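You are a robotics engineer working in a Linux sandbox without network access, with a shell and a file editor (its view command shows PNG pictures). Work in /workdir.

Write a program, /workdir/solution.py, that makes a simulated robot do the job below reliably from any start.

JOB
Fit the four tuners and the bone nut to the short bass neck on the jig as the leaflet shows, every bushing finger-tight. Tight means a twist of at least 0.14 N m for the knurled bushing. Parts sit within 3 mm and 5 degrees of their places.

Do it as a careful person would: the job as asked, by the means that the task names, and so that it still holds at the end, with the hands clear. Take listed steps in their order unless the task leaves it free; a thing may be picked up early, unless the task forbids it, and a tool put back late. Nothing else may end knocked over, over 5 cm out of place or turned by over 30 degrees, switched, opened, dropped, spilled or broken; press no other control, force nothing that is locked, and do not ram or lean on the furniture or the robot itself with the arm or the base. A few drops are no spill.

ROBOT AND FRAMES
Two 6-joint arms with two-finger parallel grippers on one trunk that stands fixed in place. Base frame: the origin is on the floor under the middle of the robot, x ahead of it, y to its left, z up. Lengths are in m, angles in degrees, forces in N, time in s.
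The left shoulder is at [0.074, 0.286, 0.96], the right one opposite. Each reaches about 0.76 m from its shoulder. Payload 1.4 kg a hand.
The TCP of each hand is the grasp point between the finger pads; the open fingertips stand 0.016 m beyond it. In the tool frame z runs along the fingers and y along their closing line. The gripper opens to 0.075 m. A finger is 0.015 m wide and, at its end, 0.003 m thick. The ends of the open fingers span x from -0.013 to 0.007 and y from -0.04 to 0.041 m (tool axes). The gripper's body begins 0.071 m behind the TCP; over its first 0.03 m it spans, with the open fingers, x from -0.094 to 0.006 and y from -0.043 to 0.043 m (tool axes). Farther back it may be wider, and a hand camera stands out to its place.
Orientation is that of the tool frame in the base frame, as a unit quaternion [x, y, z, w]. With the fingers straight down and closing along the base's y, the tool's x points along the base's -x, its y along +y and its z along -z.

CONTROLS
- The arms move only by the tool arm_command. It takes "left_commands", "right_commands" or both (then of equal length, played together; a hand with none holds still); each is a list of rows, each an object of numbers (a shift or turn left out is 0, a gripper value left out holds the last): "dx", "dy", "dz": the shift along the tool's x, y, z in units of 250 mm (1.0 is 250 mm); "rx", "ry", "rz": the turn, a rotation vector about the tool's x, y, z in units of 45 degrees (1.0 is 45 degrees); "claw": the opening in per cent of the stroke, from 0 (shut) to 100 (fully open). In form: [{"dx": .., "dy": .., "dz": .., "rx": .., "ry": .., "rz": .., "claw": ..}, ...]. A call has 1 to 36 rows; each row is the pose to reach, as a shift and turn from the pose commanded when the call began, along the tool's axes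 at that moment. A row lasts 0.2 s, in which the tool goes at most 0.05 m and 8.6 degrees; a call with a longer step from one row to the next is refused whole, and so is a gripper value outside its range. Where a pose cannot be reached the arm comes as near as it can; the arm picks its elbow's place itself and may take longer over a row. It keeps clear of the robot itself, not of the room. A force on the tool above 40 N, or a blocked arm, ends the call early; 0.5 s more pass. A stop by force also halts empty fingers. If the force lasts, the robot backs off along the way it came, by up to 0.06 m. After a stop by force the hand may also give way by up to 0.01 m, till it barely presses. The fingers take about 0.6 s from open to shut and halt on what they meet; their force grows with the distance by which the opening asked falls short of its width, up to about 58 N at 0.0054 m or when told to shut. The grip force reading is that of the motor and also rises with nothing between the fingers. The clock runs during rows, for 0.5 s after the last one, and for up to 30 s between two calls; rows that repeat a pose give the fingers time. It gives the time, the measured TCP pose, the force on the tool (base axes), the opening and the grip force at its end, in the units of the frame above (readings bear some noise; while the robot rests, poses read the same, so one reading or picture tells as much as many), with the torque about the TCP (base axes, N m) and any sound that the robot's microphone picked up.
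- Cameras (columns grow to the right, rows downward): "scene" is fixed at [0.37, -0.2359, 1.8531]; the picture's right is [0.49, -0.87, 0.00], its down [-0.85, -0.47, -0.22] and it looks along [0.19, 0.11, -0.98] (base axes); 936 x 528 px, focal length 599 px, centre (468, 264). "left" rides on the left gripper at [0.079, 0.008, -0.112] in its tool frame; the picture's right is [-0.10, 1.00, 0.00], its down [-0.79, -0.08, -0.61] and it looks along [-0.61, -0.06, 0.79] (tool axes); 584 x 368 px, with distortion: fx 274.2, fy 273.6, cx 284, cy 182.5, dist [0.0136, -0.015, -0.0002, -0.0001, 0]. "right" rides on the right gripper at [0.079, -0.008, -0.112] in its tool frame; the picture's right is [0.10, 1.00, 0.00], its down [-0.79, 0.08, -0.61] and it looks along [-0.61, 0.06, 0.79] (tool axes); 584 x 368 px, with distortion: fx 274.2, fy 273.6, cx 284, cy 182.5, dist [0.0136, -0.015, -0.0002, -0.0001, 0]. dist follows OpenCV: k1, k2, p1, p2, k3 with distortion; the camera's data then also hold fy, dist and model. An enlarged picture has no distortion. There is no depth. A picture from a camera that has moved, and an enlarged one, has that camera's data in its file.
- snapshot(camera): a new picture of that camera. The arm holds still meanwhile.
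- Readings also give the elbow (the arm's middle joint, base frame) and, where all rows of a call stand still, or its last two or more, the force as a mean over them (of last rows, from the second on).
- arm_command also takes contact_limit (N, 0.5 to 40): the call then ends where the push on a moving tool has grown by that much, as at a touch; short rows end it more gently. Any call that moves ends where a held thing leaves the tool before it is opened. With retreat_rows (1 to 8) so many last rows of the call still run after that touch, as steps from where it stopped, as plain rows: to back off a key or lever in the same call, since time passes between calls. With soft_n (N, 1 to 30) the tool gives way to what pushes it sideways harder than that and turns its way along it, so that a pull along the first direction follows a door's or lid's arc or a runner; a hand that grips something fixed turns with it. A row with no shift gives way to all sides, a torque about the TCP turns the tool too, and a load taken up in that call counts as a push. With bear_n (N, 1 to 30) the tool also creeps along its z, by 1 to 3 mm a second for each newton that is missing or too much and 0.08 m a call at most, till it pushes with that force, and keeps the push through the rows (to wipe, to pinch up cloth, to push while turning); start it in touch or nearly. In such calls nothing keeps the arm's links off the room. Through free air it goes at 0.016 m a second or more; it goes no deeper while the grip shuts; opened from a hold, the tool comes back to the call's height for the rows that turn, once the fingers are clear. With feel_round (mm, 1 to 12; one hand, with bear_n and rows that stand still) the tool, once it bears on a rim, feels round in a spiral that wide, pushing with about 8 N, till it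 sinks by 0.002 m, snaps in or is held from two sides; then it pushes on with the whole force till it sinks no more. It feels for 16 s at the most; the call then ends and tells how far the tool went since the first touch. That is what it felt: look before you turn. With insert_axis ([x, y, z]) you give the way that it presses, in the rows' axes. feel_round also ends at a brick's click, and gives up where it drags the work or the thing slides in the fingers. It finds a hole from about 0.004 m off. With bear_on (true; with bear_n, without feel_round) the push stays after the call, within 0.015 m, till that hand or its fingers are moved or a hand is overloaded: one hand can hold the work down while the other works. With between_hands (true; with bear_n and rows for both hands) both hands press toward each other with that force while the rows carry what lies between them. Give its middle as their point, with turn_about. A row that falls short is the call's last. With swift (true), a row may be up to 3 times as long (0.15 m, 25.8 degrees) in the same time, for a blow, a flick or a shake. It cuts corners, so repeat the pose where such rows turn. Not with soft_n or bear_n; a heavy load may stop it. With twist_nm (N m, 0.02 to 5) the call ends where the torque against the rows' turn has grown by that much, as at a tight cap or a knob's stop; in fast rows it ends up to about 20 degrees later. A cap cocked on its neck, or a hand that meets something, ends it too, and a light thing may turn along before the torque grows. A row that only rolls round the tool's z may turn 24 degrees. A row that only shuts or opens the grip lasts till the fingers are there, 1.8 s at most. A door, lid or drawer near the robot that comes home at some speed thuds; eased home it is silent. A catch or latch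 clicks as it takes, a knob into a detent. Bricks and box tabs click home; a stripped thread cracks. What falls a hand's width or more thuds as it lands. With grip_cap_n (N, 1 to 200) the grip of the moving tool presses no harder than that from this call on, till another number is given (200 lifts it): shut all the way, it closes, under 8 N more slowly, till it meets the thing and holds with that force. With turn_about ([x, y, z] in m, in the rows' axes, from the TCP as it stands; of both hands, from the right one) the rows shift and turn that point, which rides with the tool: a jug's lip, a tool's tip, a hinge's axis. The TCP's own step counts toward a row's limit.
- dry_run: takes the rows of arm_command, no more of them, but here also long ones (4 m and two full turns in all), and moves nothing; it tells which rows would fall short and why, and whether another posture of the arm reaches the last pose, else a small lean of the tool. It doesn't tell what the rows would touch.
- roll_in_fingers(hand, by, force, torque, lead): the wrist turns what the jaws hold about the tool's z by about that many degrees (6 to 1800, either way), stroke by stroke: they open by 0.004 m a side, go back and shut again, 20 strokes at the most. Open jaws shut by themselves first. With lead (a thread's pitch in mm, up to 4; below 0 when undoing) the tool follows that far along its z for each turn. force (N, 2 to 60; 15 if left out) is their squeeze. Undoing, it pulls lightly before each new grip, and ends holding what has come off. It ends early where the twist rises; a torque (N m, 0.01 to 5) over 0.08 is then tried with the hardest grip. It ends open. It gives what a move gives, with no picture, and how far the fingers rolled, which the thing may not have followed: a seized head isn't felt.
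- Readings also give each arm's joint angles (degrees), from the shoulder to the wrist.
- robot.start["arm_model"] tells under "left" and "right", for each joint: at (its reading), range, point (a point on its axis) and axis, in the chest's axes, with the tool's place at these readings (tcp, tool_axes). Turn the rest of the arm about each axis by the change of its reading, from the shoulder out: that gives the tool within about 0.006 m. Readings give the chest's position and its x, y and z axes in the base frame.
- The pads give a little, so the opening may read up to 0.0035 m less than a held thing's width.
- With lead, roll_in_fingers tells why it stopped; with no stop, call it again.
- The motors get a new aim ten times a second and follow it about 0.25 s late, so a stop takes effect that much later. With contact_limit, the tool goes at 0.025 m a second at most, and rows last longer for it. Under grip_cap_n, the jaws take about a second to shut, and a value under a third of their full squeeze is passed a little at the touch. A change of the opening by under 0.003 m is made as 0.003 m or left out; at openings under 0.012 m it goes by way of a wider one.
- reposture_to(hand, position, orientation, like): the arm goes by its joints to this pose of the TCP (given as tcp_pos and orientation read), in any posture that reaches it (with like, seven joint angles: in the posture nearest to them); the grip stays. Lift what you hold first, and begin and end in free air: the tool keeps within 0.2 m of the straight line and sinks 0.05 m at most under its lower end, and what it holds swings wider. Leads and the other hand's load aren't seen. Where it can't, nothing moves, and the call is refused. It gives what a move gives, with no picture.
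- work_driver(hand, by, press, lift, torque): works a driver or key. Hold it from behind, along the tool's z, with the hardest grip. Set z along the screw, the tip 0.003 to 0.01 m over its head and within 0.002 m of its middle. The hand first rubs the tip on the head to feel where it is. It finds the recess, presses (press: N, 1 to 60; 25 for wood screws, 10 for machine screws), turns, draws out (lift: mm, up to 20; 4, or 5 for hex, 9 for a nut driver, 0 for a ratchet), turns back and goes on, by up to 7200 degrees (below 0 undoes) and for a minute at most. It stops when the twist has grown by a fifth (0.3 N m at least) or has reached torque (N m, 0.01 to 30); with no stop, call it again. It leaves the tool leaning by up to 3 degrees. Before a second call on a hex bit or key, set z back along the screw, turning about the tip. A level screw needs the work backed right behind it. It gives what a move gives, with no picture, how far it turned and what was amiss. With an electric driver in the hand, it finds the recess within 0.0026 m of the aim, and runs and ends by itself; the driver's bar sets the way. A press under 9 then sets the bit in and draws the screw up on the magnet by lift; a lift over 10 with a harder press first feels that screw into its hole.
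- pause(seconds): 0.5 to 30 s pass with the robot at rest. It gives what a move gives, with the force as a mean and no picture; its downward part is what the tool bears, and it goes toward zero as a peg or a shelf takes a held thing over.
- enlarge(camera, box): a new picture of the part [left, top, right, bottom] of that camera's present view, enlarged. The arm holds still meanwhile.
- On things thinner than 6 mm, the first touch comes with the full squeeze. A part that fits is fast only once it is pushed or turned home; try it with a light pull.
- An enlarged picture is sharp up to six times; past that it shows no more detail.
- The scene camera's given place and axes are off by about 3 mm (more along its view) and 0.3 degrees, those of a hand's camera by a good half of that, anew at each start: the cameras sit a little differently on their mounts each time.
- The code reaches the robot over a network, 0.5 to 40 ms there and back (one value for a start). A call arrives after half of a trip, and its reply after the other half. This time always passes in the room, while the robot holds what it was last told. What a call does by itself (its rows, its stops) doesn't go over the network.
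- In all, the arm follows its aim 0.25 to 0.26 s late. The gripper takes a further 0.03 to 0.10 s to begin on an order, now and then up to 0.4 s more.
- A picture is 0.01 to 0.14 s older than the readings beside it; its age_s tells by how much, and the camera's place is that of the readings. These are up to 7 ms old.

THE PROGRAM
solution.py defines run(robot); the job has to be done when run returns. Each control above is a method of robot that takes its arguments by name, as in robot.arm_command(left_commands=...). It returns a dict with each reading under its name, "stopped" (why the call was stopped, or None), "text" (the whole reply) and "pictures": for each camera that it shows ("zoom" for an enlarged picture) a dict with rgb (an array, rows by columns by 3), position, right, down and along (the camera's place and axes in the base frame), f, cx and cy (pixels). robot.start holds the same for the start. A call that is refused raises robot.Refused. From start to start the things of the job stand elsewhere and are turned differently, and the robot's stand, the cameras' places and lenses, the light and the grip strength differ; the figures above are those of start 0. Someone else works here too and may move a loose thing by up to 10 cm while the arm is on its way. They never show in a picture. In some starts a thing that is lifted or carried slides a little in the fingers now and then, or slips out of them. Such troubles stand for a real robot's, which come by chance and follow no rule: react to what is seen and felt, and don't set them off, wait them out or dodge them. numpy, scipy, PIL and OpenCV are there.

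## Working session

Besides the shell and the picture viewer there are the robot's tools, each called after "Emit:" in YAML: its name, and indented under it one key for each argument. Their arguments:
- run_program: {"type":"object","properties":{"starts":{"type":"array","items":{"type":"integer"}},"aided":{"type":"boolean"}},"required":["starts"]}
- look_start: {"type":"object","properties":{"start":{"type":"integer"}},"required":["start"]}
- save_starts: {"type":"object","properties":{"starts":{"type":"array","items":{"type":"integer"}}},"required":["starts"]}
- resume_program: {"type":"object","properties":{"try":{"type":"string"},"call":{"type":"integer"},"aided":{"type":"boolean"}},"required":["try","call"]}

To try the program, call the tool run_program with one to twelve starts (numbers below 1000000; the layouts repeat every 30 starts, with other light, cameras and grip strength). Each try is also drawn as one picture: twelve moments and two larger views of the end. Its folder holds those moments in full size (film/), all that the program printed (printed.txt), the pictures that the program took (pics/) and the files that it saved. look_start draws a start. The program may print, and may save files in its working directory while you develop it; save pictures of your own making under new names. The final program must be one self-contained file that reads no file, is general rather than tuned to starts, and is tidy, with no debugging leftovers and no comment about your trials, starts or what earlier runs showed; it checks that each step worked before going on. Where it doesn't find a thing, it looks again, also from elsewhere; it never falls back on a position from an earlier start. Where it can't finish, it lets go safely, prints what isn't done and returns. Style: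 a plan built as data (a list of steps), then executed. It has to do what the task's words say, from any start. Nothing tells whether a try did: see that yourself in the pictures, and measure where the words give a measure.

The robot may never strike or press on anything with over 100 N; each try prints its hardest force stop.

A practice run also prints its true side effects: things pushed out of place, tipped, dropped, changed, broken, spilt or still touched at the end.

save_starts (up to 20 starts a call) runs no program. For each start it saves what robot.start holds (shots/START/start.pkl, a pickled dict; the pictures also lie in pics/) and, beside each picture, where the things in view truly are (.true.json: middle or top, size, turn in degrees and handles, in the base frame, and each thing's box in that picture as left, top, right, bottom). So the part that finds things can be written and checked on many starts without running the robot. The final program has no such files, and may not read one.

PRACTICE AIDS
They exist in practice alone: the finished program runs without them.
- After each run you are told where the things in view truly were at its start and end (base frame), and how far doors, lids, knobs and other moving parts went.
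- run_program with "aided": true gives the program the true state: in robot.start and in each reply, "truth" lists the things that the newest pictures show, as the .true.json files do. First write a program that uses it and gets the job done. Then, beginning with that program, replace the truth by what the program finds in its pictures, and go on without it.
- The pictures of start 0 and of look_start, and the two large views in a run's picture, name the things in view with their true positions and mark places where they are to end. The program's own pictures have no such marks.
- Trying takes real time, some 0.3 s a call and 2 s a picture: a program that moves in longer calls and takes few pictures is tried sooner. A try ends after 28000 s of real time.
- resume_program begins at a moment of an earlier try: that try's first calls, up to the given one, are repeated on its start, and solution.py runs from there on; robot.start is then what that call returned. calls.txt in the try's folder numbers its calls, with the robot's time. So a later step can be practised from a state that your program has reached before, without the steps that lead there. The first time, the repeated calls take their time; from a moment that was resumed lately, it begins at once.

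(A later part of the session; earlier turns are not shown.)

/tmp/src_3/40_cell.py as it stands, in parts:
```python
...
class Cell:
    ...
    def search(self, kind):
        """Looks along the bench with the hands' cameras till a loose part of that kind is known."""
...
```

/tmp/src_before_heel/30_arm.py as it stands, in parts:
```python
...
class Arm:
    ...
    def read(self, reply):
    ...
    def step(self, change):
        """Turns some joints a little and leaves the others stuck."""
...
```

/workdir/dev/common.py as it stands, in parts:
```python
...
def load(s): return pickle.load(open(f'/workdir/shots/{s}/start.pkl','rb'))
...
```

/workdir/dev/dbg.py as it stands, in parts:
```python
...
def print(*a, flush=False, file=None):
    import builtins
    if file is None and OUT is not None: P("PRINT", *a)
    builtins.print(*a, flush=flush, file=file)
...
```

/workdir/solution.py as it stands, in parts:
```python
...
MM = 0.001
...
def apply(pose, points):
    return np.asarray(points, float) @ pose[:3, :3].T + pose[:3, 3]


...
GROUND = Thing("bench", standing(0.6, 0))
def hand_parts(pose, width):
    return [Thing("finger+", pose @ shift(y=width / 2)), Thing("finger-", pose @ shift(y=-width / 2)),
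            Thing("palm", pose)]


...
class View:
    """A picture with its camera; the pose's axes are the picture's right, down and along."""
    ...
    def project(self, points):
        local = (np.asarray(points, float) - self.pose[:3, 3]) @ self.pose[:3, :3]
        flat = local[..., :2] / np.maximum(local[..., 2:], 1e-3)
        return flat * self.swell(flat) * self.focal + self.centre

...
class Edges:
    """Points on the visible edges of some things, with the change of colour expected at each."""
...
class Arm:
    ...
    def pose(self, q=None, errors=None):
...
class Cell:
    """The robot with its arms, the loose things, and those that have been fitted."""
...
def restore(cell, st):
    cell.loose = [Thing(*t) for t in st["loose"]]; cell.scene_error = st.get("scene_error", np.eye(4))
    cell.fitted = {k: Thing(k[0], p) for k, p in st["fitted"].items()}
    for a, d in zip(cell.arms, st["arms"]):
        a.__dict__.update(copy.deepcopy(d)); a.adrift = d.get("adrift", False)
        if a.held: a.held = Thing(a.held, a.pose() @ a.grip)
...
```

```bash
cd /workdir; cat dev/t124.py; python dev/t124.py 048_start216 138 212 2>&1 | cut -c1-200 | head -60
```

```text
import pickle,sys,numpy as np
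G={'__name__':'sol'};exec(compile(open('/workdir/solution.py').read(),'s','exec'),G);globals().update({k:v for k,v in G.items() if not k.startswith('__')})
L=pickle.load(open(f'/workdir/runs/{sys.argv[1]}/log.pkl','rb'));a,b=map(int,sys.argv[2:4])
class R: pass
r=R();r.start=pickle.load(open('/workdir/shots/0/start.pkl','rb'))
for e in L:
    if a<=e['n']<=b and e['tag']=='look':
        cell=Cell(r);restore(cell,e.get('after',e['state']));arm=[x for x in cell.arms if x.name==e['arm']][0]
        T=e['truth'];T=T['things'] if isinstance(T,dict) else T
        if not arm.held: continue
        c=apply(arm.held.pose,np.array([20,0,26])*MM)
        t=min([t for t in T if t['name']=='bass tuner'],key=lambda t:np.linalg.norm(t['centre']-c))
        j=apply(inverse(cell.jig.pose),c)/MM
        print(e['n'],'est',j,'yaw %.1f'%(heading(arm.held.pose)-heading(cell.jig.pose)),'tilt',gap(arm.held.pose,standing(0,0,heading(arm.held.pose)))[3:5]/DEG,'| true',t['centre'],t['yaw'],t['tilt'],'jig',cell.jig.place[:2]/MM,'%.2f'%heading(cell.jig.pose))
140 est [ 22.6 -89.6  74.6] yaw 0.4 tilt [ 0.1 -0.7] | true [0.732, 0.275, 0.815] -93.0 1 jig [713.9 366.3] -0.07
142 est [ 21.  -89.8  54.7] yaw 0.2 tilt [0.1 1. ] | true [0.73, 0.275, 0.795] -93.0 1 jig [713.9 366.3] -0.07
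144 est [ 20.6 -90.5  48.4] yaw -0.1 tilt [-0.2  1. ] | true [0.73, 0.274, 0.789] -93.0 1 jig [713.9 366.3] -0.07
146 est [ 20.8 -90.6  48.2] yaw -0.4 tilt [-0.4  0.7] | true [0.73, 0.274, 0.789] -93.0 1 jig [713.9 366.3] -0.07
148 est [ 19.5 -90.6  53.6] yaw -0.5 tilt [-0.4  0.6] | true [0.729, 0.274, 0.794] -93.0 1 jig [713.9 366.3] -0.07
150 est [ 21.2 -89.   60.2] yaw -0.4 tilt [-0.1 -0.1] | true [0.731, 0.276, 0.8] -92.0 1 jig [713.9 366.3] -0.07
152 est [ 17.6 -89.   50. ] yaw -0.4 tilt [-0.2  0.7] | true [0.727, 0.276, 0.791] -92.0 1 jig [713.9 366.3] -0.07
154 est [ 21.1 -88.9  50.1] yaw -0.5 tilt [-0.2  0.2] | true [0.731, 0.276, 0.791] -92.0 1 jig [713.9 366.3] -0.07
156 est [ 21.1 -89.   57.5] yaw -0.6 tilt [-0.2  0.5] | true [0.731, 0.276, 0.796] -92.0 1 jig [713.9 366.3] -0.07
158 est [ 24.  -89.8  56.7] yaw -0.3 tilt [-0.8  0.2] | true [0.734, 0.275, 0.797] -92.0 1 jig [713.9 366.3] -0.07
160 est [ 27.2 -89.7  50.7] yaw -0.4 tilt [-0.7 -0.1] | true [0.737, 0.275, 0.791] -92.0 1 jig [713.9 366.3] -0.07
162 est [ 27.2 -89.8  50.5] yaw -0.5 tilt [-0.7 -0.1] | true [0.737, 0.275, 0.791] -92.0 1 jig [713.9 366.3] -0.07
164 est [ 26.  -90.2  53.6] yaw -0.6 tilt [-0.8  0.1] | true [0.735, 0.275, 0.793] -92.0 1 jig [713.9 366.3] -0.07
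168 est [ 18.7 -87.9  58.3] yaw -0.0 tilt [-0.6 -0.3] | true [0.728, 0.277, 0.798] -91.0 1 jig [713.9 366.3] -0.07
170 est [ 18.2 -88.   50.4] yaw -0.0 tilt [-0.7  0.1] | true [0.728, 0.277, 0.791] -91.0 1 jig [713.9 366.3] -0.07
172 est [ 18.6 -87.8  50.7] yaw -0.0 tilt [-0.6 -0. ] | true [0.728, 0.277, 0.791] -91.0 1 jig [713.9 366.3] -0.07
174 est [ 16.7 -88.1  55. ] yaw 0.0 tilt [-0.6  0.4] | true [0.727, 0.277, 0.794] -91.0 1 jig [713.9 366.3] -0.07
177 est [ 21.9 -88.3  59.7] yaw -0.5 tilt [-0.7 -0.9] | true [0.732, 0.277, 0.8] -92.0 0 jig [713.9 366.3] -0.07
179 est [ 20.  -88.2  50.7] yaw -0.8 tilt [-0.7 -0.4] | true [0.73, 0.277, 0.791] -92.0 1 jig [713.9 366.3] -0.07
181 est [ 21.6 -88.2  50.7] yaw -0.9 tilt [-0.6 -0.9] | true [0.732, 0.277, 0.791] -92.0 0 jig [713.9 366.3] -0.07
183 est [ 19.  -88.1  52.4] yaw -0.9 tilt [-0.7 -0.6] | true [0.729, 0.277, 0.791] -92.0 1 jig [713.9 366.3] -0.07
189 est [ 18.7 -90.4  55. ] yaw -0.4 tilt [-0.9 -0.7] | true [0.729, 0.274, 0.795] -91.0 1 jig [713.9 366.3] -0.07
191 est [ 17.8 -90.7  50. ] yaw -0.4 tilt [-1.  -0.3] | true [0.728, 0.274, 0.79] -91.0 1 jig [713.9 366.3] -0.07
193 est [ 18.2 -90.7  50.2] yaw -0.5 tilt [-1.  -0.4] | true [0.728, 0.274, 0.79] -91.0 1 jig [713.9 366.3] -0.07
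195 est [ 16.5 -90.9  55.7] yaw -0.4 tilt [-0.9 -0.2] | true [0.727, 0.274, 0.794] -91.0 1 jig [713.9 366.3] -0.07
197 est [ 16.7 -88.2  57.6] yaw 0.0 tilt [-0.4 -0.3] | true [0.727, 0.277, 0.797] -91.0 1 jig [713.9 366.3] -0.07
199 est [ 15.4 -88.3  50.7] yaw 0.0 tilt [-0.3  0.1] | true [0.726, 0.277, 0.791] -91.0 2 jig [713.9 366.3] -0.07
201 est [ 17.  -88.1  50.9] yaw 0.2 tilt [-0.2 -0.2] | true [0.727, 0.277, 0.791] -91.0 2 jig [713.9 366.3] -0.07
203 est [ 17.4 -88.1  60.1] yaw 0.1 tilt [-0.3  0.1] | true [0.727, 0.277, 0.798] -91.0 2 jig [713.9 366.3] -0.07
207 est [ 23.8 -90.6  56.7] yaw -0.6 tilt [-0.8 -1.1] | true [0.734, 0.274, 0.796] -91.0 1 jig [713.9 366.3] -0.07
209 est [ 24.5 -90.9  51.2] yaw -0.7 tilt [-0.8 -1. ] | true [0.735, 0.274, 0.791] -91.0 1 jig [713.9 366.3] -0.07
211 est [ 24.5 -90.9  51. ] yaw -0.8 tilt [-0.7 -1. ] | true [0.735, 0.274, 0.791] -91.0 1 jig [713.9 366.3] -0.07
```

```bash
cd /workdir; cat > dev/t125.py <<'E'
import glob,re,collections,sys
H=collections.Counter(); rows=[]
for f in sorted(glob.glob('/workdir/runs/04[0-9]*/log.txt')):
    L=open(f).read().split('\n'); step=None; n=0; cur=[]
    def flush():
        if step and step.startswith('tuner') and cur:
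            H[len(cur)]+=1
            if len(cur)>3: rows.append((f.split('/')[3],step,cur))
    for l in L:
        m=re.search(r'STEP (.*)',l)
        if m: flush(); step=m.group(1); cur=[]
        m=re.search(r' press \[(.*?)\] of (\S+) F .* part \[(.*)\]',l)
        if m and step and float(m.group(2))<19 and float(m.group(3).split()[0])>560 and float(m.group(3).split()[2])>14: cur.append(m.group(3).split()[2])
    flush()
print(sorted(H.items()))
for r in rows: print(r)
E
python dev/t125.py; sed -n '/^\[138 /,/^\[160 /p' runs/048_start216/log.txt | cut -c1-220
```

```text
[(1, 186), (2, 14), (3, 18), (4, 2), (5, 3), (8, 3), (9, 1), (10, 1), (12, 1)]
('042_start135', 'tuner 2 in its pocket', ['25.7', '24.', '23.5', '19.3'])
('042_start18', 'tuner 1 in its pocket', ['25.1', '24.5', '24.2', '19.6'])
('042_start19', 'tuner 3 in its pocket', ['24.6', '24.4', '23.2', '24.', '24.5', '24.2', '25.2', '23.2', '22.', '22.3', '22.9', '17.9'])
('042_start32', 'tuner 1 in its pocket', ['23.2', '22.9', '21.8', '22.3', '22.2', '22.4', '22.5', '21.4'])
('042_start97', 'tuner 3 in its pocket', ['23.2', '23.3', '23.1', '23.3', '17.3'])
('045_start162', 'tuner 4 in its pocket', ['24.', '24.3', '22.4', '24.3', '24.8', '25.3', '25.3', '22.8'])
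('045_start166', 'tuner 3 in its pocket', ['23.9', '23.1', '24.1', '24.1', '22.3'])
('045_start168', 'tuner 1 in its pocket', ['22.3', '21.8', '22.7', '22.8', '23.3', '22.5', '23.6', '23.4', '23.8', '20.4'])
('047_start162', 'tuner 2 in its pocket', ['23.2', '22.6', '24.', '24.2', '24.7', '24.3', '24.4', '24.1', '19.5'])
('047_start168', 'tuner 3 in its pocket', ['21.6', '21.9', '22.9', '23.5', '22.1'])
('048_start216', 'tuner 3 in its pocket', ['23.', '23.2', '24.3', '23.4', '24.5', '23.5', '23.7', '24.8'])
```

```bash
cd /workdir; sed -n '/^\[209 /,/^\[330 /p' runs/048_start216/log.txt | cut -c1-220 | head -90
```

```text
[209 298s] look l [-0.   0.2  0.4 -0.  -0.   0. ] q 0.68 n 942 cpu 0.3 el 44/35 c 12
[209 298s]  refit tuner [-0.1 -0.  -0.3  0.  -0.  -0.1] q 0.55 n 112 at [  4.9 -91.   24.9]
[211 300s] look l [ 0.1  0.   0.5  0.  -0.   0. ] q 0.69 n 932 cpu 0.3 el 44/35 c 12
[211 300s]  refit tuner [-0.   0.  -0.1  0.1 -0.1 -0.1] q 0.57 n 113 at [  5.  -90.9  24.6]
[212 302s] PRINT tuner 3 in its pocket: the tuner does not go into its place
[213 304s]   ! stopped in row 5 (left hand): the held thing left the tool; the commanded pose is now the measured one []
[213 304s]   HALT time_s: 303.9 | left_tcp_pos: [0.6756, 0.2712, 0.857] | left_orientation: [-0.053, 0.939, -0.073, 0.332] | left_ft_force: [-0.6, -0.4, -0.4] | left_moment: [-0.03, -0.03, 0.02] | left_grip_width: 0.004 
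[213 304s] PRINT tuner 3 in its pocket: the left arm was stopped: stopped in row 5 (left hand): the held thing left the tool; the commanded pose is now the measured one
[215 306s]  fingers 16.0 -> 15.8  0 N
[220 316s] ABOVE tuner False q 0.28 n 236
[231 346s] look l [-0.7 -0.8 -0.7 -0.5 -0.3 -0.8] q 0.74 n 311 cpu 0.3 el 107/104 c 12
[233 359s] look l [ 0.   1.  -0.5 -0.1 -0.1  0.2] q 0.78 n 1349 cpu 0.5 el 71/66 c 12
[235 372s] look l [ 0.8  0.9  0.1  0.2 -0.2  0.1] q 0.78 n 386 cpu 0.4 el 105/103 c 11
[237 385s] look l [-0.3 -0.4 -0.2 -0.1  0.  -0.2] q 0.77 n 758 cpu 0.3 el 71/67 c 11
[237 385s] SURVEY [('bushing', 4), ('washer', 4), ('tuner', 2), ('neck', 1), ('rest', 1), ('nut', 1)]
[237 385s] LEG none tuner [0.8 0.3 0.7] 1.4787793334710982e-06
[237 385s] LEG tuner left 495,153 y-130 l0 -> 500,162 y54 l0 w 11.8 tilt 0 stage cost 3.9 cpu 5.9
[239 400s] look l [-0.6  0.7  0.5  0.2  0.1  0.1] q 0.71 n 748 cpu 0.3 el 87/83 c 11
[239 400s]  refit tuner [-0.  -0.8  0.   0.  -0.  -1.1] q 0.43 n 127 at [-217.6 -212.3   -0. ]
[239 400s]  settle [ 2.3 -2.1 -0.6 -0.2 -0.2 -1.2]
[241 402s] look l [-0.  -0.1 -0.2  0.   0.1 -0. ] q 0.68 n 646 cpu 0.3 el 87/83 c 11
[241 402s]  refit tuner [-0.2  0.4 -0.  -0.  -0.   0.1] q 0.43 n 127 at [-217.7 -212.    -0. ]
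[244 406s]  settle [-0.1 -0.2 -5.6  0.1  0.4 -1.1] -> [ 0.2 -0.4  0.  -1.   0.3  0.1] 3 steps 
[245 408s]  fingers 4.8 -> 11.2  34 N
[248 415s] look l [-0.2 -1.2 -0.1 -0.2 -0.2  0. ] q 0.76 n 468 cpu 0.5 el 74/70 c 11
[248 415s]  refit tuner [-0.  -0.  -0.2 -0.3  0.2  0.3] q 0.52 n 119 at [-212.4 -210.2   21.8]
[249 417s]  settle [ 6.9  1.7 -6.8 -0.1 -1.2  0.2] -> [-0.1  0.1 -1.5 -0.6  0.3  0.1] 1 steps 
[250 419s]  press [ -6.1   1.3 -16.7   0.4   2.1  -0. ] of 16.5 F [-1.9, -0.4, 2.1] part [498.8 160.   -0.2]
[252 422s]  fingers 27.2 -> 27.0  0 N
[254 425s] LEG tuner left 493,160 y-0 l44 -> 708,276 y-0 l44 w 11.8 tilt 0.0 last cost 0.9 cpu 2.7
[256 430s] look l [ 1.1  0.  -0.4 -0.2  0.1 -0.1] q 0.77 n 1280 cpu 0.6 el 124/121 c 11
[256 430s]  refit tuner [-0.4  0.1  0.  -0.  -0.   0.2] q 0.61 n 126 at [-215.2 -206.9    0. ]
[257 432s]  settle [-2.7  1.3  0.4  0.4 -0.1  0.5] -> [-0.3 -1.9  1.5 -0.2 -0.6 -0.1] 1 steps 
[259 434s] look l [-0.2  0.4  0.3  0.  -0.1 -0. ] q 0.75 n 1018 cpu 0.6 el 124/121 c 11
[259 434s]  refit tuner [-1.3 -0.1 -0.   0.  -0.   0.3] q 0.53 n 117 at [-216.5 -207.    -0. ]
[262 438s]  settle [-4.2 -0.8 -8.1  0.1  0.3  0.3] -> [ 0.1  1.2 -0.2 -0.2 -0.6  0.2] 3 steps 
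[263 441s]  fingers 4.8 -> 11.2  33 N
[266 446s] look l [ 0.6  0.6  0.7  0.1 -0.1  0.1] q 0.60 n 686 cpu 0.5 el 54/47 c 11
[266 446s]  refit tuner [ 0.1 -0.1  0.1 -0.5 -0.1  0.3] q 0.53 n 86 at [  9.6 -88.2  63.8]
[280 463s]  settle [ -1.1  -2.  -32.8   0.3  -0.1  -1.1] -> [-4.6 -0.7 -7.4  0.7  0.6  0.4] 14 steps FAILED
[281 463s] look l [ 0.3 -0.3  0.9  0.1  0.   0.1] q 0.67 n 889 cpu 0.2 el 53/46 c 11
[281 463s]  refit tuner [ 0.1 -0.2 -0.6 -0.3 -0.2  0.3] q 0.50 n 93 at [  8.3 -89.7  38.7]
[295 479s]  settle [-4.8 -0.3 -7.7  0.9  0.8  0. ] -> [-3.9 -0.4 -7.7  0.9  0.2  0.3] 14 steps FAILED
[295 479s] PRINT tuner 3 in its pocket: something keeps the tuner from its place
[297 483s] look l [-0.5 -1.9  0.1 -0.2  0.  -0.4] q 0.81 n 938 cpu 0.6 el 123/120 c 10
[297 483s]  refit tuner [ 0.1  0.2 -0.1 -0.  -0.1  0.4] q 0.56 n 90 at [-216.2 -210.8   15.8]
[299 486s]  settle [ 6.2  1.2 -0.8 -0.1 -1.9  0.6] -> [ 1.1  0.4  2.9 -0.  -0.7 -0.3] 2 steps 
[300 488s]  press [ -4.2   1.3 -11.2   0.5   1.4  -0.1] of 12.1 F [-0.8, 0.0, 1.8] part [496.1 158.8   0.7]
[302 490s]  fingers 26.8 -> 27.0  0 N
[306 499s] ABOVE tuner False q 0.24 n 215
[317 530s] look l [-0.1  0.6 -0.6  0.1  0.1 -0.1] q 0.72 n 272 cpu 0.3 el 106/103 c 11
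[319 544s] look l [ 0.2  1.2 -0.1 -0.  -0.   0.3] q 0.78 n 1308 cpu 0.5 el 70/65 c 11
[321 558s] look l [ 0.4  0.7 -0.   0.1 -0.1  0.1] q 0.77 n 376 cpu 0.5 el 105/103 c 10
[323 570s] look l [-0.6  0.4 -0.3 -0.   0.  -0. ] q 0.77 n 791 cpu 0.4 el 72/69 c 10
[325 581s] look l [-0.  -0.   0.1 -0.  -0.   0. ] q 0.59 n 260 cpu 0.4 el 105/103 c 9
[327 593s] look l [ 0.  -1.   0.1 -0.1  0.  -0.2] q 0.76 n 508 cpu 0.3 el 71/68 c 10
[327 593s] SURVEY [('bushing', 4), ('washer', 4), ('tuner', 2), ('neck', 1), ('rest', 1), ('nut', 1)]
[327 593s] LEG tuner left 751,264 y-28 l56 -> 708,271 y42 l56 w 11.8 tilt 0.0 last cost 3.2 cpu 1.3
[329 605s] look l [ 0.4  1.  -0.7  0.  -0.1  0.2] q 0.59 n 355 cpu 0.6 el 40/32 c 9
[329 605s]  refit tuner [ 0.1 -0.5  0.   0.   0.  -0. ] q 0.37 n 136 at [  43.7 -106.2   18. ]
[330 607s]  settle [-0.7 -6.   2.4 -0.2 -0.4 -0.9] -> [-0.8 -2.3  1.5 -0.1 -0.3 -0.4] 1 steps 
```

```bash
cd /workdir; cat src/20_vision.py | sed -n 1,190p; ls dev/*.py | tr '\n' ' '
```

```text
# ---------------------------------------------------------------- laying shapes over pictures

class View:
    """A picture with its camera; the pose's axes are the picture's right, down and along."""

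    def __init__(self, picture):
        self.rgb = np.ascontiguousarray(picture["rgb"], np.uint8)
        self.size = np.array(self.rgb.shape[1::-1])
        self.focal = np.array([picture["f"], picture.get("fy", picture["f"])], float)
        self.centre = np.array([picture["cx"], picture["cy"]], float)
        self.bend = np.asarray(picture.get("dist", (0, 0)), float)[:2]
        self.pose = np.eye(4)
        axes = np.stack([picture["right"], picture["down"], picture["along"]], 1)
        self.pose[:3, :3] = Rotation.from_matrix(axes).as_matrix()
        self.pose[:3, 3] = picture["position"]
        self.blurred = {}

    def swell(self, flat):
        r2 = np.minimum((flat ** 2).sum(-1, keepdims=True), 2.0)
        return 1 + r2 * (self.bend[0] + r2 * self.bend[1])

    def depth(self, points):
        return (points - self.pose[:3, 3]) @ self.pose[:3, 2]

    def project(self, points):
        local = (np.asarray(points, float) - self.pose[:3, 3]) @ self.pose[:3, :3]
        flat = local[..., :2] / np.maximum(local[..., 2:], 1e-3)
        return flat * self.swell(flat) * self.focal + self.centre

    def rays(self, pixels):
        flat = (np.asarray(pixels, float) - self.centre) / self.focal
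        flat = flat / self.swell(flat / self.swell(flat))
        return flat @ self.pose[:3, :2].T + self.pose[:3, 2]

    def shows(self, pixels, border=0):
        return ((pixels > border) & (pixels < self.size - border)).all(-1)

    def gain(self):
        """The factors that bring the bench top, which most of the work area shows, to its own colour."""
        level = np.stack(np.meshgrid(np.linspace(0.4, 0.8, 40), np.linspace(-0.5, 0.4, 80), BENCH), -1)
        pixels = self.project(level.reshape(-1, 3))
        seen = self.colours(pixels[None], 2.0)[0, self.shows(pixels)]
        return np.float32(WOOD) / np.median(seen, axis=0).clip(20) if len(seen) else 1.0

    def colours(self, pixels, blur):
        if blur not in self.blurred:
            self.blurred[blur] = cv2.GaussianBlur(self.rgb, (0, 0), blur)
        return cv2.remap(self.blurred[blur], (pixels - 0.5).astype(np.float32), None,
                         cv2.INTER_LINEAR, borderMode=cv2.BORDER_REPLICATE).astype(np.float32)


def cast(view, things, pixels):
    """What each pixel should show: its depth, the solid's number and its colour (nan: a mirror)."""
    rays = view.rays(pixels)
    depth, owner = np.full(len(rays), 9.0), np.full(len(rays), -1)
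    colour = np.tile(np.array(WALL, float), (len(rays), 1))
    number = -1
    for thing in things:
        eye, local = apply(inverse(thing.pose), view.pose[:3, 3]), rays @ thing.pose[:3, :3]
        for solid in thing.solids:
            number += 1
            corners = apply(thing.pose, solid.corners)
            ahead = view.depth(corners) > 0.01
            if not ahead.any():
                continue
            near = np.arange(len(rays))
            if ahead.all():
                outline = view.project(corners)
                near = near[((pixels > outline.min(0) - 2) & (pixels < outline.max(0) + 2)).all(1)]
            if not len(near):
                continue
            slope = local[near] @ solid.planes[:, :3].T + 1e-12
            meets = -(solid.planes[:, :3] @ eye + solid.planes[:, 3]) / slope
            entries = np.where(slope < 0, meets, -9.0)
            face, entry = entries.argmax(1), entries.max(1)
            hit = (entry < np.where(slope > 0, meets, 9.0).min(1)) & (entry > 0) & (entry < depth[near])
            upward = solid.planes[face[hit], :3] @ thing.pose[2, :3]
            near = near[hit]
            depth[near], owner[near] = entry[hit], number
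            shade = (0.65 + 0.35 * upward)[:, None]
            colour[near] = shade * solid.colour if solid.colour else np.nan
    return depth, owner, colour


class Edges:
    """Points on the visible edges of some things, with the change of colour expected at each."""

    def __init__(self, view, things, others, spacing=4.0):
        ends, owners, number = [np.zeros((0, 2, 3))], [np.zeros(0, int)], -1
        for thing in things:
            eye = apply(inverse(thing.pose), view.pose[:3, 3])
            for solid in thing.solids:
                number += 1
                if len(solid.ends):
                    front = (solid.planes[:, :3] @ eye + solid.planes[:, 3] > 0)[solid.faces].sum(1)
                    seen = (front == 1) | ((front == 2) & solid.sharp)
                    ends.append(apply(thing.pose, solid.ends[seen]))
                    owners.append(np.full(seen.sum(), number))
        ends, owners = np.concatenate(ends), np.concatenate(owners)
        pixels = view.project(ends)
        keep = (view.depth(ends) > 0.02).all(1) & view.shows(pixels.mean(1), -0.3 * view.size[0])
        ends, owners, run = ends[keep], owners[keep], pixels[keep, 1] - pixels[keep, 0]
        lengths = np.linalg.norm(run, axis=1) + 1e-9
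        marks = np.arange(spacing / 2, lengths.sum(), max(spacing, lengths.sum() / 2500))
        piece = np.searchsorted(lengths.cumsum(), marks)
        share = (lengths.cumsum()[piece] - marks) / lengths[piece]
        points = ends[piece, 1] + share[:, None] * (ends[piece, 0] - ends[piece, 1])
        normals = (run[piece] / lengths[piece, None])[:, ::-1] * [1, -1]
        pixels = view.project(points)
        sides = np.concatenate([pixels + 1.2 * normals, pixels - 1.2 * normals])
        depth, owner, colour = (np.array(np.split(a, 2)) for a in cast(view, things + others, sides))
        own, mirror = owner == owners[piece], np.isnan(colour[..., 0]).any(0)
        hidden = (~own & (depth < view.depth(points) - 0.004 - 3 * view.depth(points) ** 2
                          / view.focal[0] / np.abs(view.pose[2, 3] - points[:, 2]).clip(0.02))).any(0)
        contrast = np.nan_to_num(colour[0] - colour[1])
        strength = np.linalg.norm(contrast, axis=1)
        keep = (view.shows(pixels, 4) & own.any(0) & ~hidden
                & np.where(mirror, ~np.isnan(colour[..., 0]).all(0), strength > 25))
        self.view, self.points, self.normals = view, points[keep], normals[keep]
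        self.contrast, self.mirror = (contrast / (strength[:, None] + 1e-9))[keep], mirror[keep]

    def response(self, change):
        """How well changes of colour (edges by trials by 3) match what is expected, 0 to 1."""
        signed = np.einsum("ijk,ik->ij", change, self.contrast)
        value = np.where(self.mirror[:, None], 0.7 * np.linalg.norm(change, axis=2), signed)
        return value.clip(0) / (np.abs(value) + 12)

    def scores(self, moves, blur):
        """The mean match of the edges after each of the moves."""
        scores = []
        for some in np.array_split(moves, len(moves) // 400 + 1):
            points = np.einsum("kab,ib->ika", some[:, :3, :3], self.points) + some[:, :3, 3]
            pixels, step = self.view.project(points), blur * self.normals[:, None]
            change = self.view.colours(pixels + step, blur) - self.view.colours(pixels - step, blur)
            scores.append((self.response(0.5 * change) * self.view.shows(pixels)).mean(0))
        return np.concatenate(scores)

    def offsets(self, move, reach):
        """How far along its normal each edge is found, and how clearly."""
        steps = np.arange(-reach - 2, reach + 2.01, 0.5)
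        pixels = self.view.project(apply(move, self.points))[:, None] + steps[:, None] * self.normals[:, None]
        along = 1.5 * self.normals[:, None, ::-1] * [1, -1]
        profile = sum(self.view.colours(pixels + k * along, 0.7) for k in (-1, 0, 1)) / 3
        match, steps = self.response((profile[:, 3:] - profile[:, :-3]) / 1.5), steps[:-3] + 0.75
        left, middle, right = match[:, :-2], match[:, 1:-1], match[:, 2:]
        peaks = np.where((middle >= left) & (middle > right), middle, 0)
        best = (peaks * np.exp(-0.5 * (steps[1:-1] / reach) ** 2)).argmax(1)
        a, b, c = (m[np.arange(len(best)), best] for m in (left, middle, right))
        found = steps[1:-1][best] + 0.25 * ((a - c) / np.minimum(a - 2 * b + c, -1e-6)).clip(-2, 2)
        return found, (2.5 * peaks[np.arange(len(best)), best] - 0.25).clip(0, 1)

    def jacobian(self, move, pivot):
        points = apply(move, self.points)
        here = self.view.project(points)
        slope = np.stack([((self.view.project(points + 1e-5 * axis) - here) * self.normals).sum(1)
                          for axis in np.eye(3)], 1) / 1e-5
        return np.hstack([slope, np.cross(points - pivot, slope)])


class Fit:
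    """The move that lays some things over pictures of them, and how well it does.

    sigma holds the move to what is likely; information is what the pictures tell about it,
    and quality the share of the expected edges that is seen.
    """

    def __init__(self, views, things, others, pivot, sigma, reaches=(6, 3, 1.5), start=None):
        self.move = np.eye(4) if start is None else start
        self.information, self.quality, self.count = np.zeros((6, 6)), 0.0, 0
        prior = np.diag(np.asarray(sigma) ** -2.0) if np.ndim(sigma) == 1 else np.linalg.inv(sigma)
        for reach in reaches:
            moved = [thing.moved(self.move) for thing in things]
            sets = [e for e in (Edges(view, moved, others) for view in views) if len(e.points)]
            if not sets:
                return
            base = inverse(self.move)
            for _ in range(3):
                since, centre = self.move @ base, apply(self.move, pivot)
                found, clear = map(np.concatenate, zip(*(e.offsets(since, reach) for e in sets)))
                jacobian = np.concatenate([e.jacobian(since, centre) for e in sets])
                so_far, step = gap(self.move @ shift(*pivot), shift(*pivot)), np.zeros(6)
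                for width in (reach, 0.6 * reach, 0.4 * reach + 0.2):
                    weight = clear / (1 + ((found - jacobian @ step) / width) ** 2) ** 2
                    self.information = jacobian.T @ (jacobian * weight[:, None]) / (2 + reach) ** 2
                    pull = jacobian.T @ (weight * found) / (2 + reach) ** 2
                    step = np.linalg.solve(self.information + prior, pull - prior @ so_far)
                self.move = motion(step, centre) @ self.move
        seen = clear * np.exp(-0.5 * ((found - jacobian @ step) / 1.2) ** 2)
        self.quality, self.count = seen.mean(), len(seen)

dev/base.py dev/build.py dev/collect_old.py dev/common.py dev/dbg.py dev/e1.py dev/e10.py dev/e11.py dev/e12.py dev/e13.py dev/e14.py dev/e15.py dev/e16.py dev/e17.py dev/e18.py dev/e19.py dev/e2.py dev/e3.py dev/e4.py dev/e5.py dev/e6.py dev/e7.py dev/e8.py dev/e9.py dev/ed.py dev/hdr.py dev/kin.py dev/lib.py dev/m18.py dev/mklay.py dev/mock.py dev/mont.py dev/pshape.py dev/replay.py dev/show.py dev/t1.py dev/t10.py dev/t100.py dev/t101.py dev/t102.py dev/t103.py dev/t104.py dev/t105.py dev/t106.py dev/t107.py dev/t108.py dev/t11.py dev/t110.py dev/t111.py dev/t112.py dev/t113.py dev/t114.py dev/t115.py dev/t116.py dev/t117.py dev/t118.py dev/t119.py dev/t12.py dev/t120.py dev/t121.py dev/t122.py dev/t123.py dev/t124.py dev/t125.py dev/t13.py dev/t14.py dev/t15.py dev/t16.py dev/t17.py dev/t18.py dev/t19.py dev/t2.py dev/t20.py dev/t21.py dev/t22.py dev/t23.py dev/t24.py dev/t25.py dev/t26.py dev/t27.py dev/t28.py dev/t29.py dev/t3.py dev/t30.py dev/t31.py dev/t32.py dev/t33.py dev/t34.py dev/t35.py dev/t36.py dev/t37.py dev/t38.py dev/t39.py dev/t4.py dev/t40.py dev/t41.py dev/t42.py dev/t5.py dev/t50.py dev/t51.py dev/t52.py dev/t53.py dev/t54.py dev/t55.py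 dev/t56.py dev/t57.py dev/t58.py dev/t59.py dev/t6.py dev/t60.py dev/t61.py dev/t62.py dev/t63.py dev/t64.py dev/t65.py dev/t66.py dev/t67.py dev/t7.py dev/t70.py dev/t71.py dev/t72.py dev/t73.py dev/t74.py dev/t8.py dev/t80.py dev/t81.py dev/t82.py dev/t83.py dev/t84.py dev/t85.py dev/t86.py dev/t87.py dev/t88.py dev/t89.py dev/t9.py dev/t90.py dev/t91.py dev/t92.py dev/t93.py dev/t94.py dev/t95.py dev/t96.py dev/t97.py dev/t98.py dev/unused.py 
```

```bash
cd /workdir; cat > dev/t126.py <<'E'
import pickle,sys,numpy as np
G={'__name__':'sol'};exec(compile(open('/workdir/solution.py').read(),'s','exec'),G);globals().update({k:v for k,v in G.items() if not k.startswith('__')})
class R: pass
r=R();r.start=pickle.load(open('/workdir/shots/0/start.pkl','rb'))
def unpack(p):
    v=View.__new__(View);v.rgb=cv2.imdecode(p['jpg'],1);v.size=np.array(v.rgb.shape[1::-1]);v.focal,v.centre,v.bend,v.pose,v.blurred=p['focal'],p['centre'],p['bend'],p['pose'],{};return v
tiles=[]
for spec in sys.argv[1:]:
    run,n=spec.split(':');n=int(n)
    L=pickle.load(open(f'/workdir/runs/{run}/log.pkl','rb'))
    e=[e for e in L if e['n']==n and e['tag']=='look'][-1]
    cell=Cell(r);restore(cell,e.get('after',e['state']));arm=[x for x in cell.arms if x.name==e['arm']][0]
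    v=unpack(e['view']);c=v.project(apply(arm.held.pose,np.array([15,0,15])*MM)).astype(int);s=5
    E=Edges(v,[arm.held],cell.things+hand_parts(arm.pose(),arm.width)+[GROUND],2)
    a=v.rgb[c[1]-75:c[1]+65,c[0]-70:c[0]+70];a=cv2.resize(a,None,fx=s,fy=s,interpolation=cv2.INTER_CUBIC);b=a.copy()
    for p in v.project(E.points): cv2.circle(b,tuple(((p-c+[70,75])*s).astype(int)),2,(255,0,0),-1)
    tiles.append(np.hstack([a,b]))
cv2.imwrite('/tmp/v.png',np.vstack(tiles)[...,::-1])
E
python dev/t126.py 048_start216:140 048_start216:144
```

```text
(no output)
```

View /tmp/v.png

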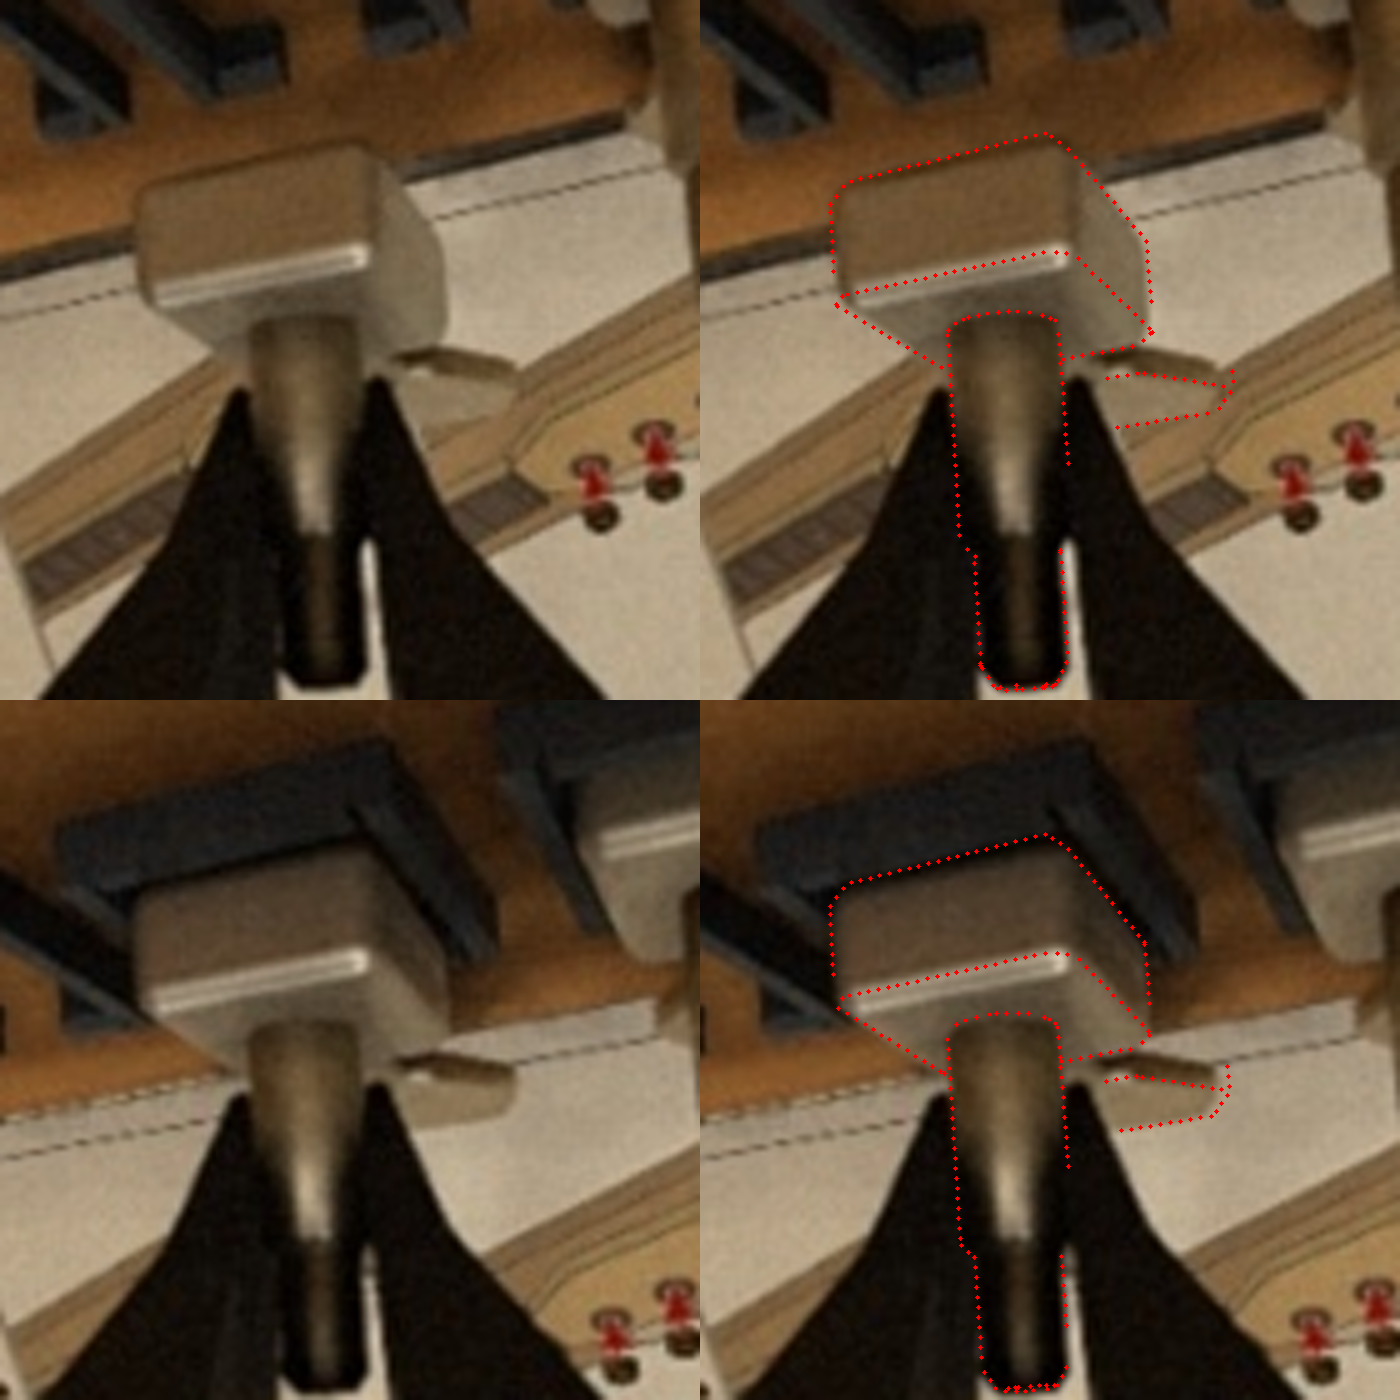

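```bash
cd /workdir; for r in 047_start162 047_start168 045_start168 045_start162; do echo == $r; awk '/STEP tuner/{s=$0} / press /&&/part/{print substr(s,length(s)-22,8), $0}' runs/$r/log.txt | cut -c1-170 | awk '{print}' | head -24; done
```

```text
== 047_start162
P tuner  [38 61s]  press [-0.   0.3 -6.3 -0.   0.2  0. ] of 9.7 F [-2.3, -1.1, 1.2] part [707.  416.7  21.4]
P tuner  [59 91s]  press [-1.6 -0.5 -8.7 -0.1  0.6 -0. ] of 14.0 F [-3.7, 0.0, 3.7] part [707.5 371.8  23.2]
P tuner  [68 100s]  press [-0.5 -0.1 -4.3 -0.1  0.2  0. ] of 9.0 F [-3.7, -1.0, 3.0] part [704.2 371.2  22.6]
P tuner  [80 112s]  press [-1.2  0.9 -6.6 -0.1  0.4  0.1] of 12.7 F [-4.5, -1.1, 3.4] part [708.8 370.8  24. ]
P tuner  [90 122s]  press [-0.9 -0.1 -6.  -0.1  0.5  0. ] of 12.3 F [-5.1, -1.5, 2.0] part [703.2 371.9  24.2]
P tuner  [98 129s]  press [-0.6 -0.4 -6.  -0.1  0.4 -0. ] of 12.7 F [-3.4, -0.5, 2.8] part [706.1 371.9  24.7]
P tuner  [106 137s]  press [-0.7  0.3 -3.1 -0.1  0.3  0.1] of 9.4 F [-3.3, -1.8, 2.9] part [704.9 370.9  24.3]
P tuner  [114 144s]  press [-0.6  0.2 -4.6 -0.1  0.3  0. ] of 11.0 F [-4.5, 0.0, 1.8] part [701.2 373.4  24.4]
P tuner  [124 154s]  press [-0.5  0.3 -5.5 -0.   0.3  0. ] of 11.6 F [-3.5, -1.1, 2.5] part [711.3 370.   24.1]
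P tuner  [133 166s]  press [ -6.1   0.6 -14.5   0.2   2.    0. ] of 15.2 F [-0.6, 0.3, 1.5] part [489.8 370.4   0.7]
P tuner  [161 226s]  press [ -2.   -0.4 -10.6  -0.2   0.8   0. ] of 12.2 F [-2.2, -1.7, 0.5] part [706.5 370.6  19.5]
P tuner  [198 304s]  press [ -2.5  -0.  -11.9   0.    1.   -0. ] of 13.0 F [-0.8, 0.3, -0.5] part [706.5 325.6  19. ]
P tuner  [217 335s]  press [ -2.7   0.1 -12.2   0.1   1.   -0. ] of 15.3 F [-1.5, -0.5, 0.8] part [707.4 281.1  21. ]
P tuner  [246 373s]  press [ -4.8   1.1 -23.6   0.5   2.   -0.1] of 25.5 F [0.0, 0.0, -2.7] part [706.8 416.3  53.8]
P tuner  [270 417s]  press [-1.9 -0.7 -8.8 -0.   0.8 -0.1] of 10.5 F [-1.2, 0.5, 0.8] part [706.2 279.5  65.6]
P tuner  [301 458s]  press [ -3.5   0.6 -14.9   0.    1.5   0. ] of 13.3 F [-1.1, 0.0, 0.9] part [705.3 280.6  62.3]
P tuner  [466 915s]  press [  8.5   1.2 -17.    0.2  -1.8   0.1] of 20.0 F [-2.6, -0.3, 6.3] part None
P tuner  [483 938s]  press [ 12.8   2.  -14.    0.2  -2.6   0.1] of 20.0 F [-2.8, -0.7, 6.3] part None
P tuner  [503 968s]  press [  5.2   0.9 -19.4   0.1  -1.    0. ] of 20.0 F [-2.1, -1.3, 5.0] part None
P tuner  [519 990s]  press [ 12.9   1.5 -13.9   0.3  -2.7   0. ] of 20.0 F [-2.8, -0.1, 6.9] part None
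== 047_start168
P tuner  [39 60s]  press [ -2.7   0.4 -15.7  -0.    1.    0.1] of 15.7 F [-2.9, -1.0, 0.3] part [708.1 312.8  17.8]
P tuner  [76 136s]  press [-0.8 -0.4 -4.9  0.   0.3 -0. ] of 9.0 F [-1.4, -0.2, 1.6] part [708.9 267.6  22.1]
P tuner  [86 145s]  press [-0.8 -0.5 -5.2 -0.   0.3 -0. ] of 10.2 F [-2.8, -0.2, 2.2] part [707.4 268.8  23. ]
P tuner  [95 153s]  press [-1.1 -0.  -6.9 -0.   0.5 -0. ] of 11.0 F [-1.4, 0.3, 1.0] part [710.5 266.7  22.1]
P tuner  [117 187s]  press [-1.7 -0.5 -8.   0.1  0.6 -0.1] of 11.6 F [-1.4, 0.2, 1.2] part [709.3 221.8  21.6]
P tuner  [126 196s]  press [-2.2  1.  -8.   0.1  0.6  0.1] of 12.0 F [-0.7, 0.2, 1.9] part [706.6 223.7  21.9]
P tuner  [137 207s]  press [ -2.4   0.  -10.8   0.1   0.8  -0. ] of 15.8 F [-5.2, -0.1, 1.6] part [711.7 222.1  22.9]
P tuner  [147 218s]  press [-0.9 -0.4 -5.6  0.   0.3 -0. ] of 11.1 F [-4.9, 0.4, 2.0] part [705.1 222.4  23.5]
P tuner  [156 227s]  press [-1.   0.4 -7.   0.1  0.5  0. ] of 11.2 F [-2.1, -0.2, 1.5] part [708.9 224.6  22.1]
P tuner  [181 264s]  press [-1.2  0.1 -5.7  0.1  0.4 -0. ] of 10.5 F [-1.8, 0.4, 1.0] part [708.7 178.   22.8]
P tuner  [189 273s]  press [-0.9  0.1 -4.1  0.   0.2 -0. ] of 9.0 F [-2.0, -0.5, 2.0] part [707.8 178.   22.9]
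P tuner  [197 280s]  press [-2.3  1.1 -5.8  0.1  0.5  0.1] of 10.7 F [-0.7, 1.2, 1.4] part [709.8 178.7  22.8]
P tuner  [234 325s]  press [ -4.7   1.6 -23.4   0.8   1.9  -0.1] of 25.2 F [-3.4, 1.7, -3.2] part [708.8 313.2  55.2]
P tuner  [261 372s]  press [-1.9 -0.  -8.1 -0.1  0.7  0.1] of 8.8 F [-4.4, -0.1, 0.0] part [708.1 313.1  64.6]
P tuner  [283 406s]  press [ -2.8  -0.4 -14.5  -0.    1.1  -0. ] of 12.5 F [-5.1, -0.3, -0.2] part [707.1 312.9  61.9]
P tuner  [454 860s]  press [  5.4  -0.1 -20.8  -0.   -0.7   0. ] of 20.0 F [-3.1, 0.5, 4.8] part None
== 045_start168
P tuner  [44 71s]  press [-1.7  0.3 -9.1 -0.   0.7  0. ] of 13.5 F [-4.9, 0.9, 1.8] part [709.5 312.7  22.3]
P tuner  [55 82s]  press [-0.7  0.1 -5.2 -0.   0.3  0. ] of 9.0 F [-5.9, 0.7, 2.5] part [708.2 313.1  21.8]
P tuner  [68 96s]  press [-2.7 -0.3 -9.6 -0.   0.9 -0. ] of 14.4 F [-7.8, -0.6, 3.0] part [710.3 313.   22.7]
P tuner  [77 104s]  press [-0.3  0.1 -6.4 -0.   0.3  0. ] of 11.2 F [-6.3, 0.1, 1.6] part [706.1 313.1  22.8]
P tuner  [89 116s]  press [-0.6  0.1 -5.1 -0.   0.3  0. ] of 10.4 F [-1.2, 0.3, -0.1] part [709.  313.1  23.3]
P tuner  [101 128s]  press [ -2.3   0.4 -10.3  -0.    0.8   0.1] of 14.9 F [0.5, 0.0, 1.8] part [708.1 312.   22.5]
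P tuner  [110 137s]  press [-1.3 -0.5 -7.8 -0.   0.6 -0. ] of 13.5 F [-1.9, -0.1, 1.7] part [704.7 312.2  23.6]
P tuner  [119 145s]  press [-1.3 -0.1 -8.5 -0.   0.6  0. ] of 13.9 F [-4.2, 0.0, 2.0] part [713.8 312.5  23.4]
P tuner  [127 156s]  press [ -4.   -1.4 -14.2  -0.5   1.5   0. ] of 16.4 F [-2.4, -0.9, 0.2] part [577.2 406.8   2.1]
P tuner  [164 212s]  press [-1.  -0.3 -6.4 -0.   0.5 -0. ] of 12.3 F [-1.4, 0.0, 0.5] part [709.7 311.4  23.8]
P tuner  [172 220s]  press [-0.1 -0.5 -7.  -0.   0.3 -0. ] of 9.4 F [-4.1, -0.2, -0.1] part [707.4 312.5  20.4]
P tuner  [194 254s]  press [ -2.3  -0.1 -15.   -0.    0.8  -0. ] of 15.6 F [-4.7, 0.0, 0.7] part [708.5 267.9  18.5]
P tuner  [221 295s]  press [ -2.   -0.4 -10.6   0.1   0.9  -0.1] of 14.8 F [-2.3, 0.3, 1.8] part [708.4 223.   22.1]
P tuner  [243 330s]  press [-0.4  0.1 -5.8  0.1  0.3 -0. ] of 10.3 F [0.2, 0.0, 1.0] part [710.5 177.4  22.5]
P tuner  [282 377s]  press [ -3.8   0.8 -18.4   0.6   1.5  -0. ] of 22.6 F [-3.2, 0.4, -2.3] part [709.6 312.4  56.8]
P tuner  [305 421s]  press [ -2.5   0.3 -16.2  -0.1   1.2   0. ] of 12.6 F [-2.9, -1.5, 1.1] part [707.5 313.   60.3]
P tuner  [330 459s]  press [-0.8  0.4 -8.3 -0.   0.6  0. ] of 10.9 F [-1.1, -0.5, 1.9] part [708.9 267.9  66.6]
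P tuner  [361 502s]  press [-0.6 -0.  -7.1  0.1  0.5  0. ] of 11.4 F [-2.8, -0.3, 0.6] part [710.6 222.2  68.3]
P tuner  [396 548s]  press [ -1.5  -0.2 -10.    0.2   0.8  -0. ] of 11.3 F [-1.5, 0.4, 1.9] part [709.1 177.4  65.1]
P tuner  [423 586s]  press [ -1.4   0.1 -10.4  -0.    0.8  -0. ] of 13.1 F [-0.9, 0.7, 0.9] part [708.1 312.1  66.7]
P tuner  [582 1028s]  press [ -1.7  -2.1 -13.7  -1.    0.9  -0. ] of 11.3 F [-2.6, -1.8, 1.3] part [448.2  13.4  -2.5]
P tuner  [602 1070s]  press [ -2.7   0.8 -13.7  -0.    1.1   0.1] of 12.9 F [-2.9, -0.8, 1.2] part [708.4 268.7  63. ]
P tuner  [622 1108s]  press [ -1.5  -1.1 -12.1  -0.8   0.8   0. ] of 11.0 F [-1.5, -2.1, 0.9] part [447.4  13.3  -1.1]
P tuner  [641 1150s]  press [ -2.5  -0.6 -14.3   0.1   1.   -0.1] of 13.9 F [-2.8, 0.6, 1.1] part [708.7 222.2  63.5]
== 045_start162
P tuner  [42 68s]  press [-2.1 -0.4 -9.5 -0.1  0.7  0. ] of 15.2 F [-2.9, -0.4, 1.0] part [706.5 416.2  23.6]
P tuner  [64 99s]  press [ -0.9  -0.8 -10.   -0.1   0.5  -0. ] of 10.1 F [-2.5, 0.3, 0.9] part [706.4 370.7  18. ]
P tuner  [85 132s]  press [-0.9 -0.4 -4.8 -0.   0.4 -0. ] of 10.8 F [-2.8, -0.3, 1.2] part [707.4 325.9  24. ]
P tuner  [107 167s]  press [-1.8  0.1 -7.5  0.   0.7  0. ] of 13.6 F [-4.8, 0.2, 2.2] part [706.8 281.1  24. ]
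P tuner  [115 175s]  press [-1.3  0.1 -6.1  0.   0.6  0. ] of 12.5 F [-2.7, 0.4, 2.2] part [705.3 280.7  24.3]
P tuner  [126 186s]  press [ -1.1   0.5 -11.3   0.2   0.5   0.1] of 15.7 F [-2.7, -0.1, 1.9] part [710.8 281.6  22.4]
P tuner  [134 193s]  press [-0.8  0.3 -5.8  0.   0.4  0. ] of 12.2 F [-1.6, -0.1, 1.6] part [704.3 280.5  24.3]
P tuner  [144 203s]  press [-0.4  0.  -4.7  0.   0.2  0. ] of 11.5 F [0.0, 0.3, 1.9] part [708.1 281.6  24.8]
P tuner  [154 213s]  press [-0.3 -0.2 -5.2  0.   0.3 -0. ] of 12.5 F [-5.0, 0.3, 2.1] part [707.6 279.6  25.3]
P tuner  [162 220s]  press [-0.5  0.  -5.3  0.   0.4 -0. ] of 12.6 F [-3.6, 0.3, 1.6] part [703.3 279.7  25.3]
P tuner  [171 229s]  press [-1.5 -0.  -7.3  0.   0.6 -0. ] of 12.2 F [-3.9, 0.4, 2.0] part [710.7 281.7  22.8]
P tuner  [207 273s]  press [ -3.6   0.5 -16.    0.3   1.3  -0. ] of 22.3 F [-1.2, 0.4, -3.0] part [706.1 415.7  58.2]
P tuner  [235 320s]  press [ -2.5  -1.1 -14.2  -0.3   1.3  -0. ] of 15.3 F [-2.5, -0.5, 0.5] part [706.2 415.9  65. ]
P tuner  [258 354s]  press [-1.3 -0.9 -6.9 -0.1  0.6 -0.1] of 10.2 F [-1.5, -0.6, 1.4] part [707.  370.4  67.3]
P tuner  [284 391s]  press [ -3.3  -0.5 -15.7  -0.1   1.4  -0. ] of 14.8 F [-2.0, -0.2, 1.4] part [705.6 325.9  62.9]
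P tuner  [308 427s]  press [ -2.    0.3 -10.3  -0.    0.9   0. ] of 8.5 F [-1.4, -0.8, 0.8] part [706.5 281.9  62.1]
P tuner  [332 462s]  press [-1.9 -0.6 -8.5 -0.2  0.8 -0. ] of 8.9 F [-1.6, 0.4, 1.0] part [704.9 416.   64.3]
P tuner  [359 514s]  press [ -5.7  -3.  -13.1  -0.9   1.6   0. ] of 14.0 F [-1.0, -0.8, 2.4] part [ 440.6 -120.4    0.7]
P tuner  [376 552s]  press [ -2.6  -0.  -16.7  -0.2   1.4   0. ] of 13.1 F [-3.7, -0.7, 0.8] part [705.6 371.7  60.3]
P tuner  [400 588s]  press [-1.5 -0.  -7.6 -0.1  0.6  0. ] of 8.3 F [-2.1, -0.1, 2.0] part [704.9 326.1  64.7]
P tuner  [423 629s]  press [ -5.6  -2.8 -13.3  -0.9   1.6   0.1] of 14.0 F [-1.9, -0.5, 4.0] part [ 441.5 -120.8    0.7]
P tuner  [444 672s]  press [ -2.6   0.4 -12.4   0.    1.1   0. ] of 10.6 F [-0.8, 0.4, 0.6] part [705.5 281.5  62. ]
```

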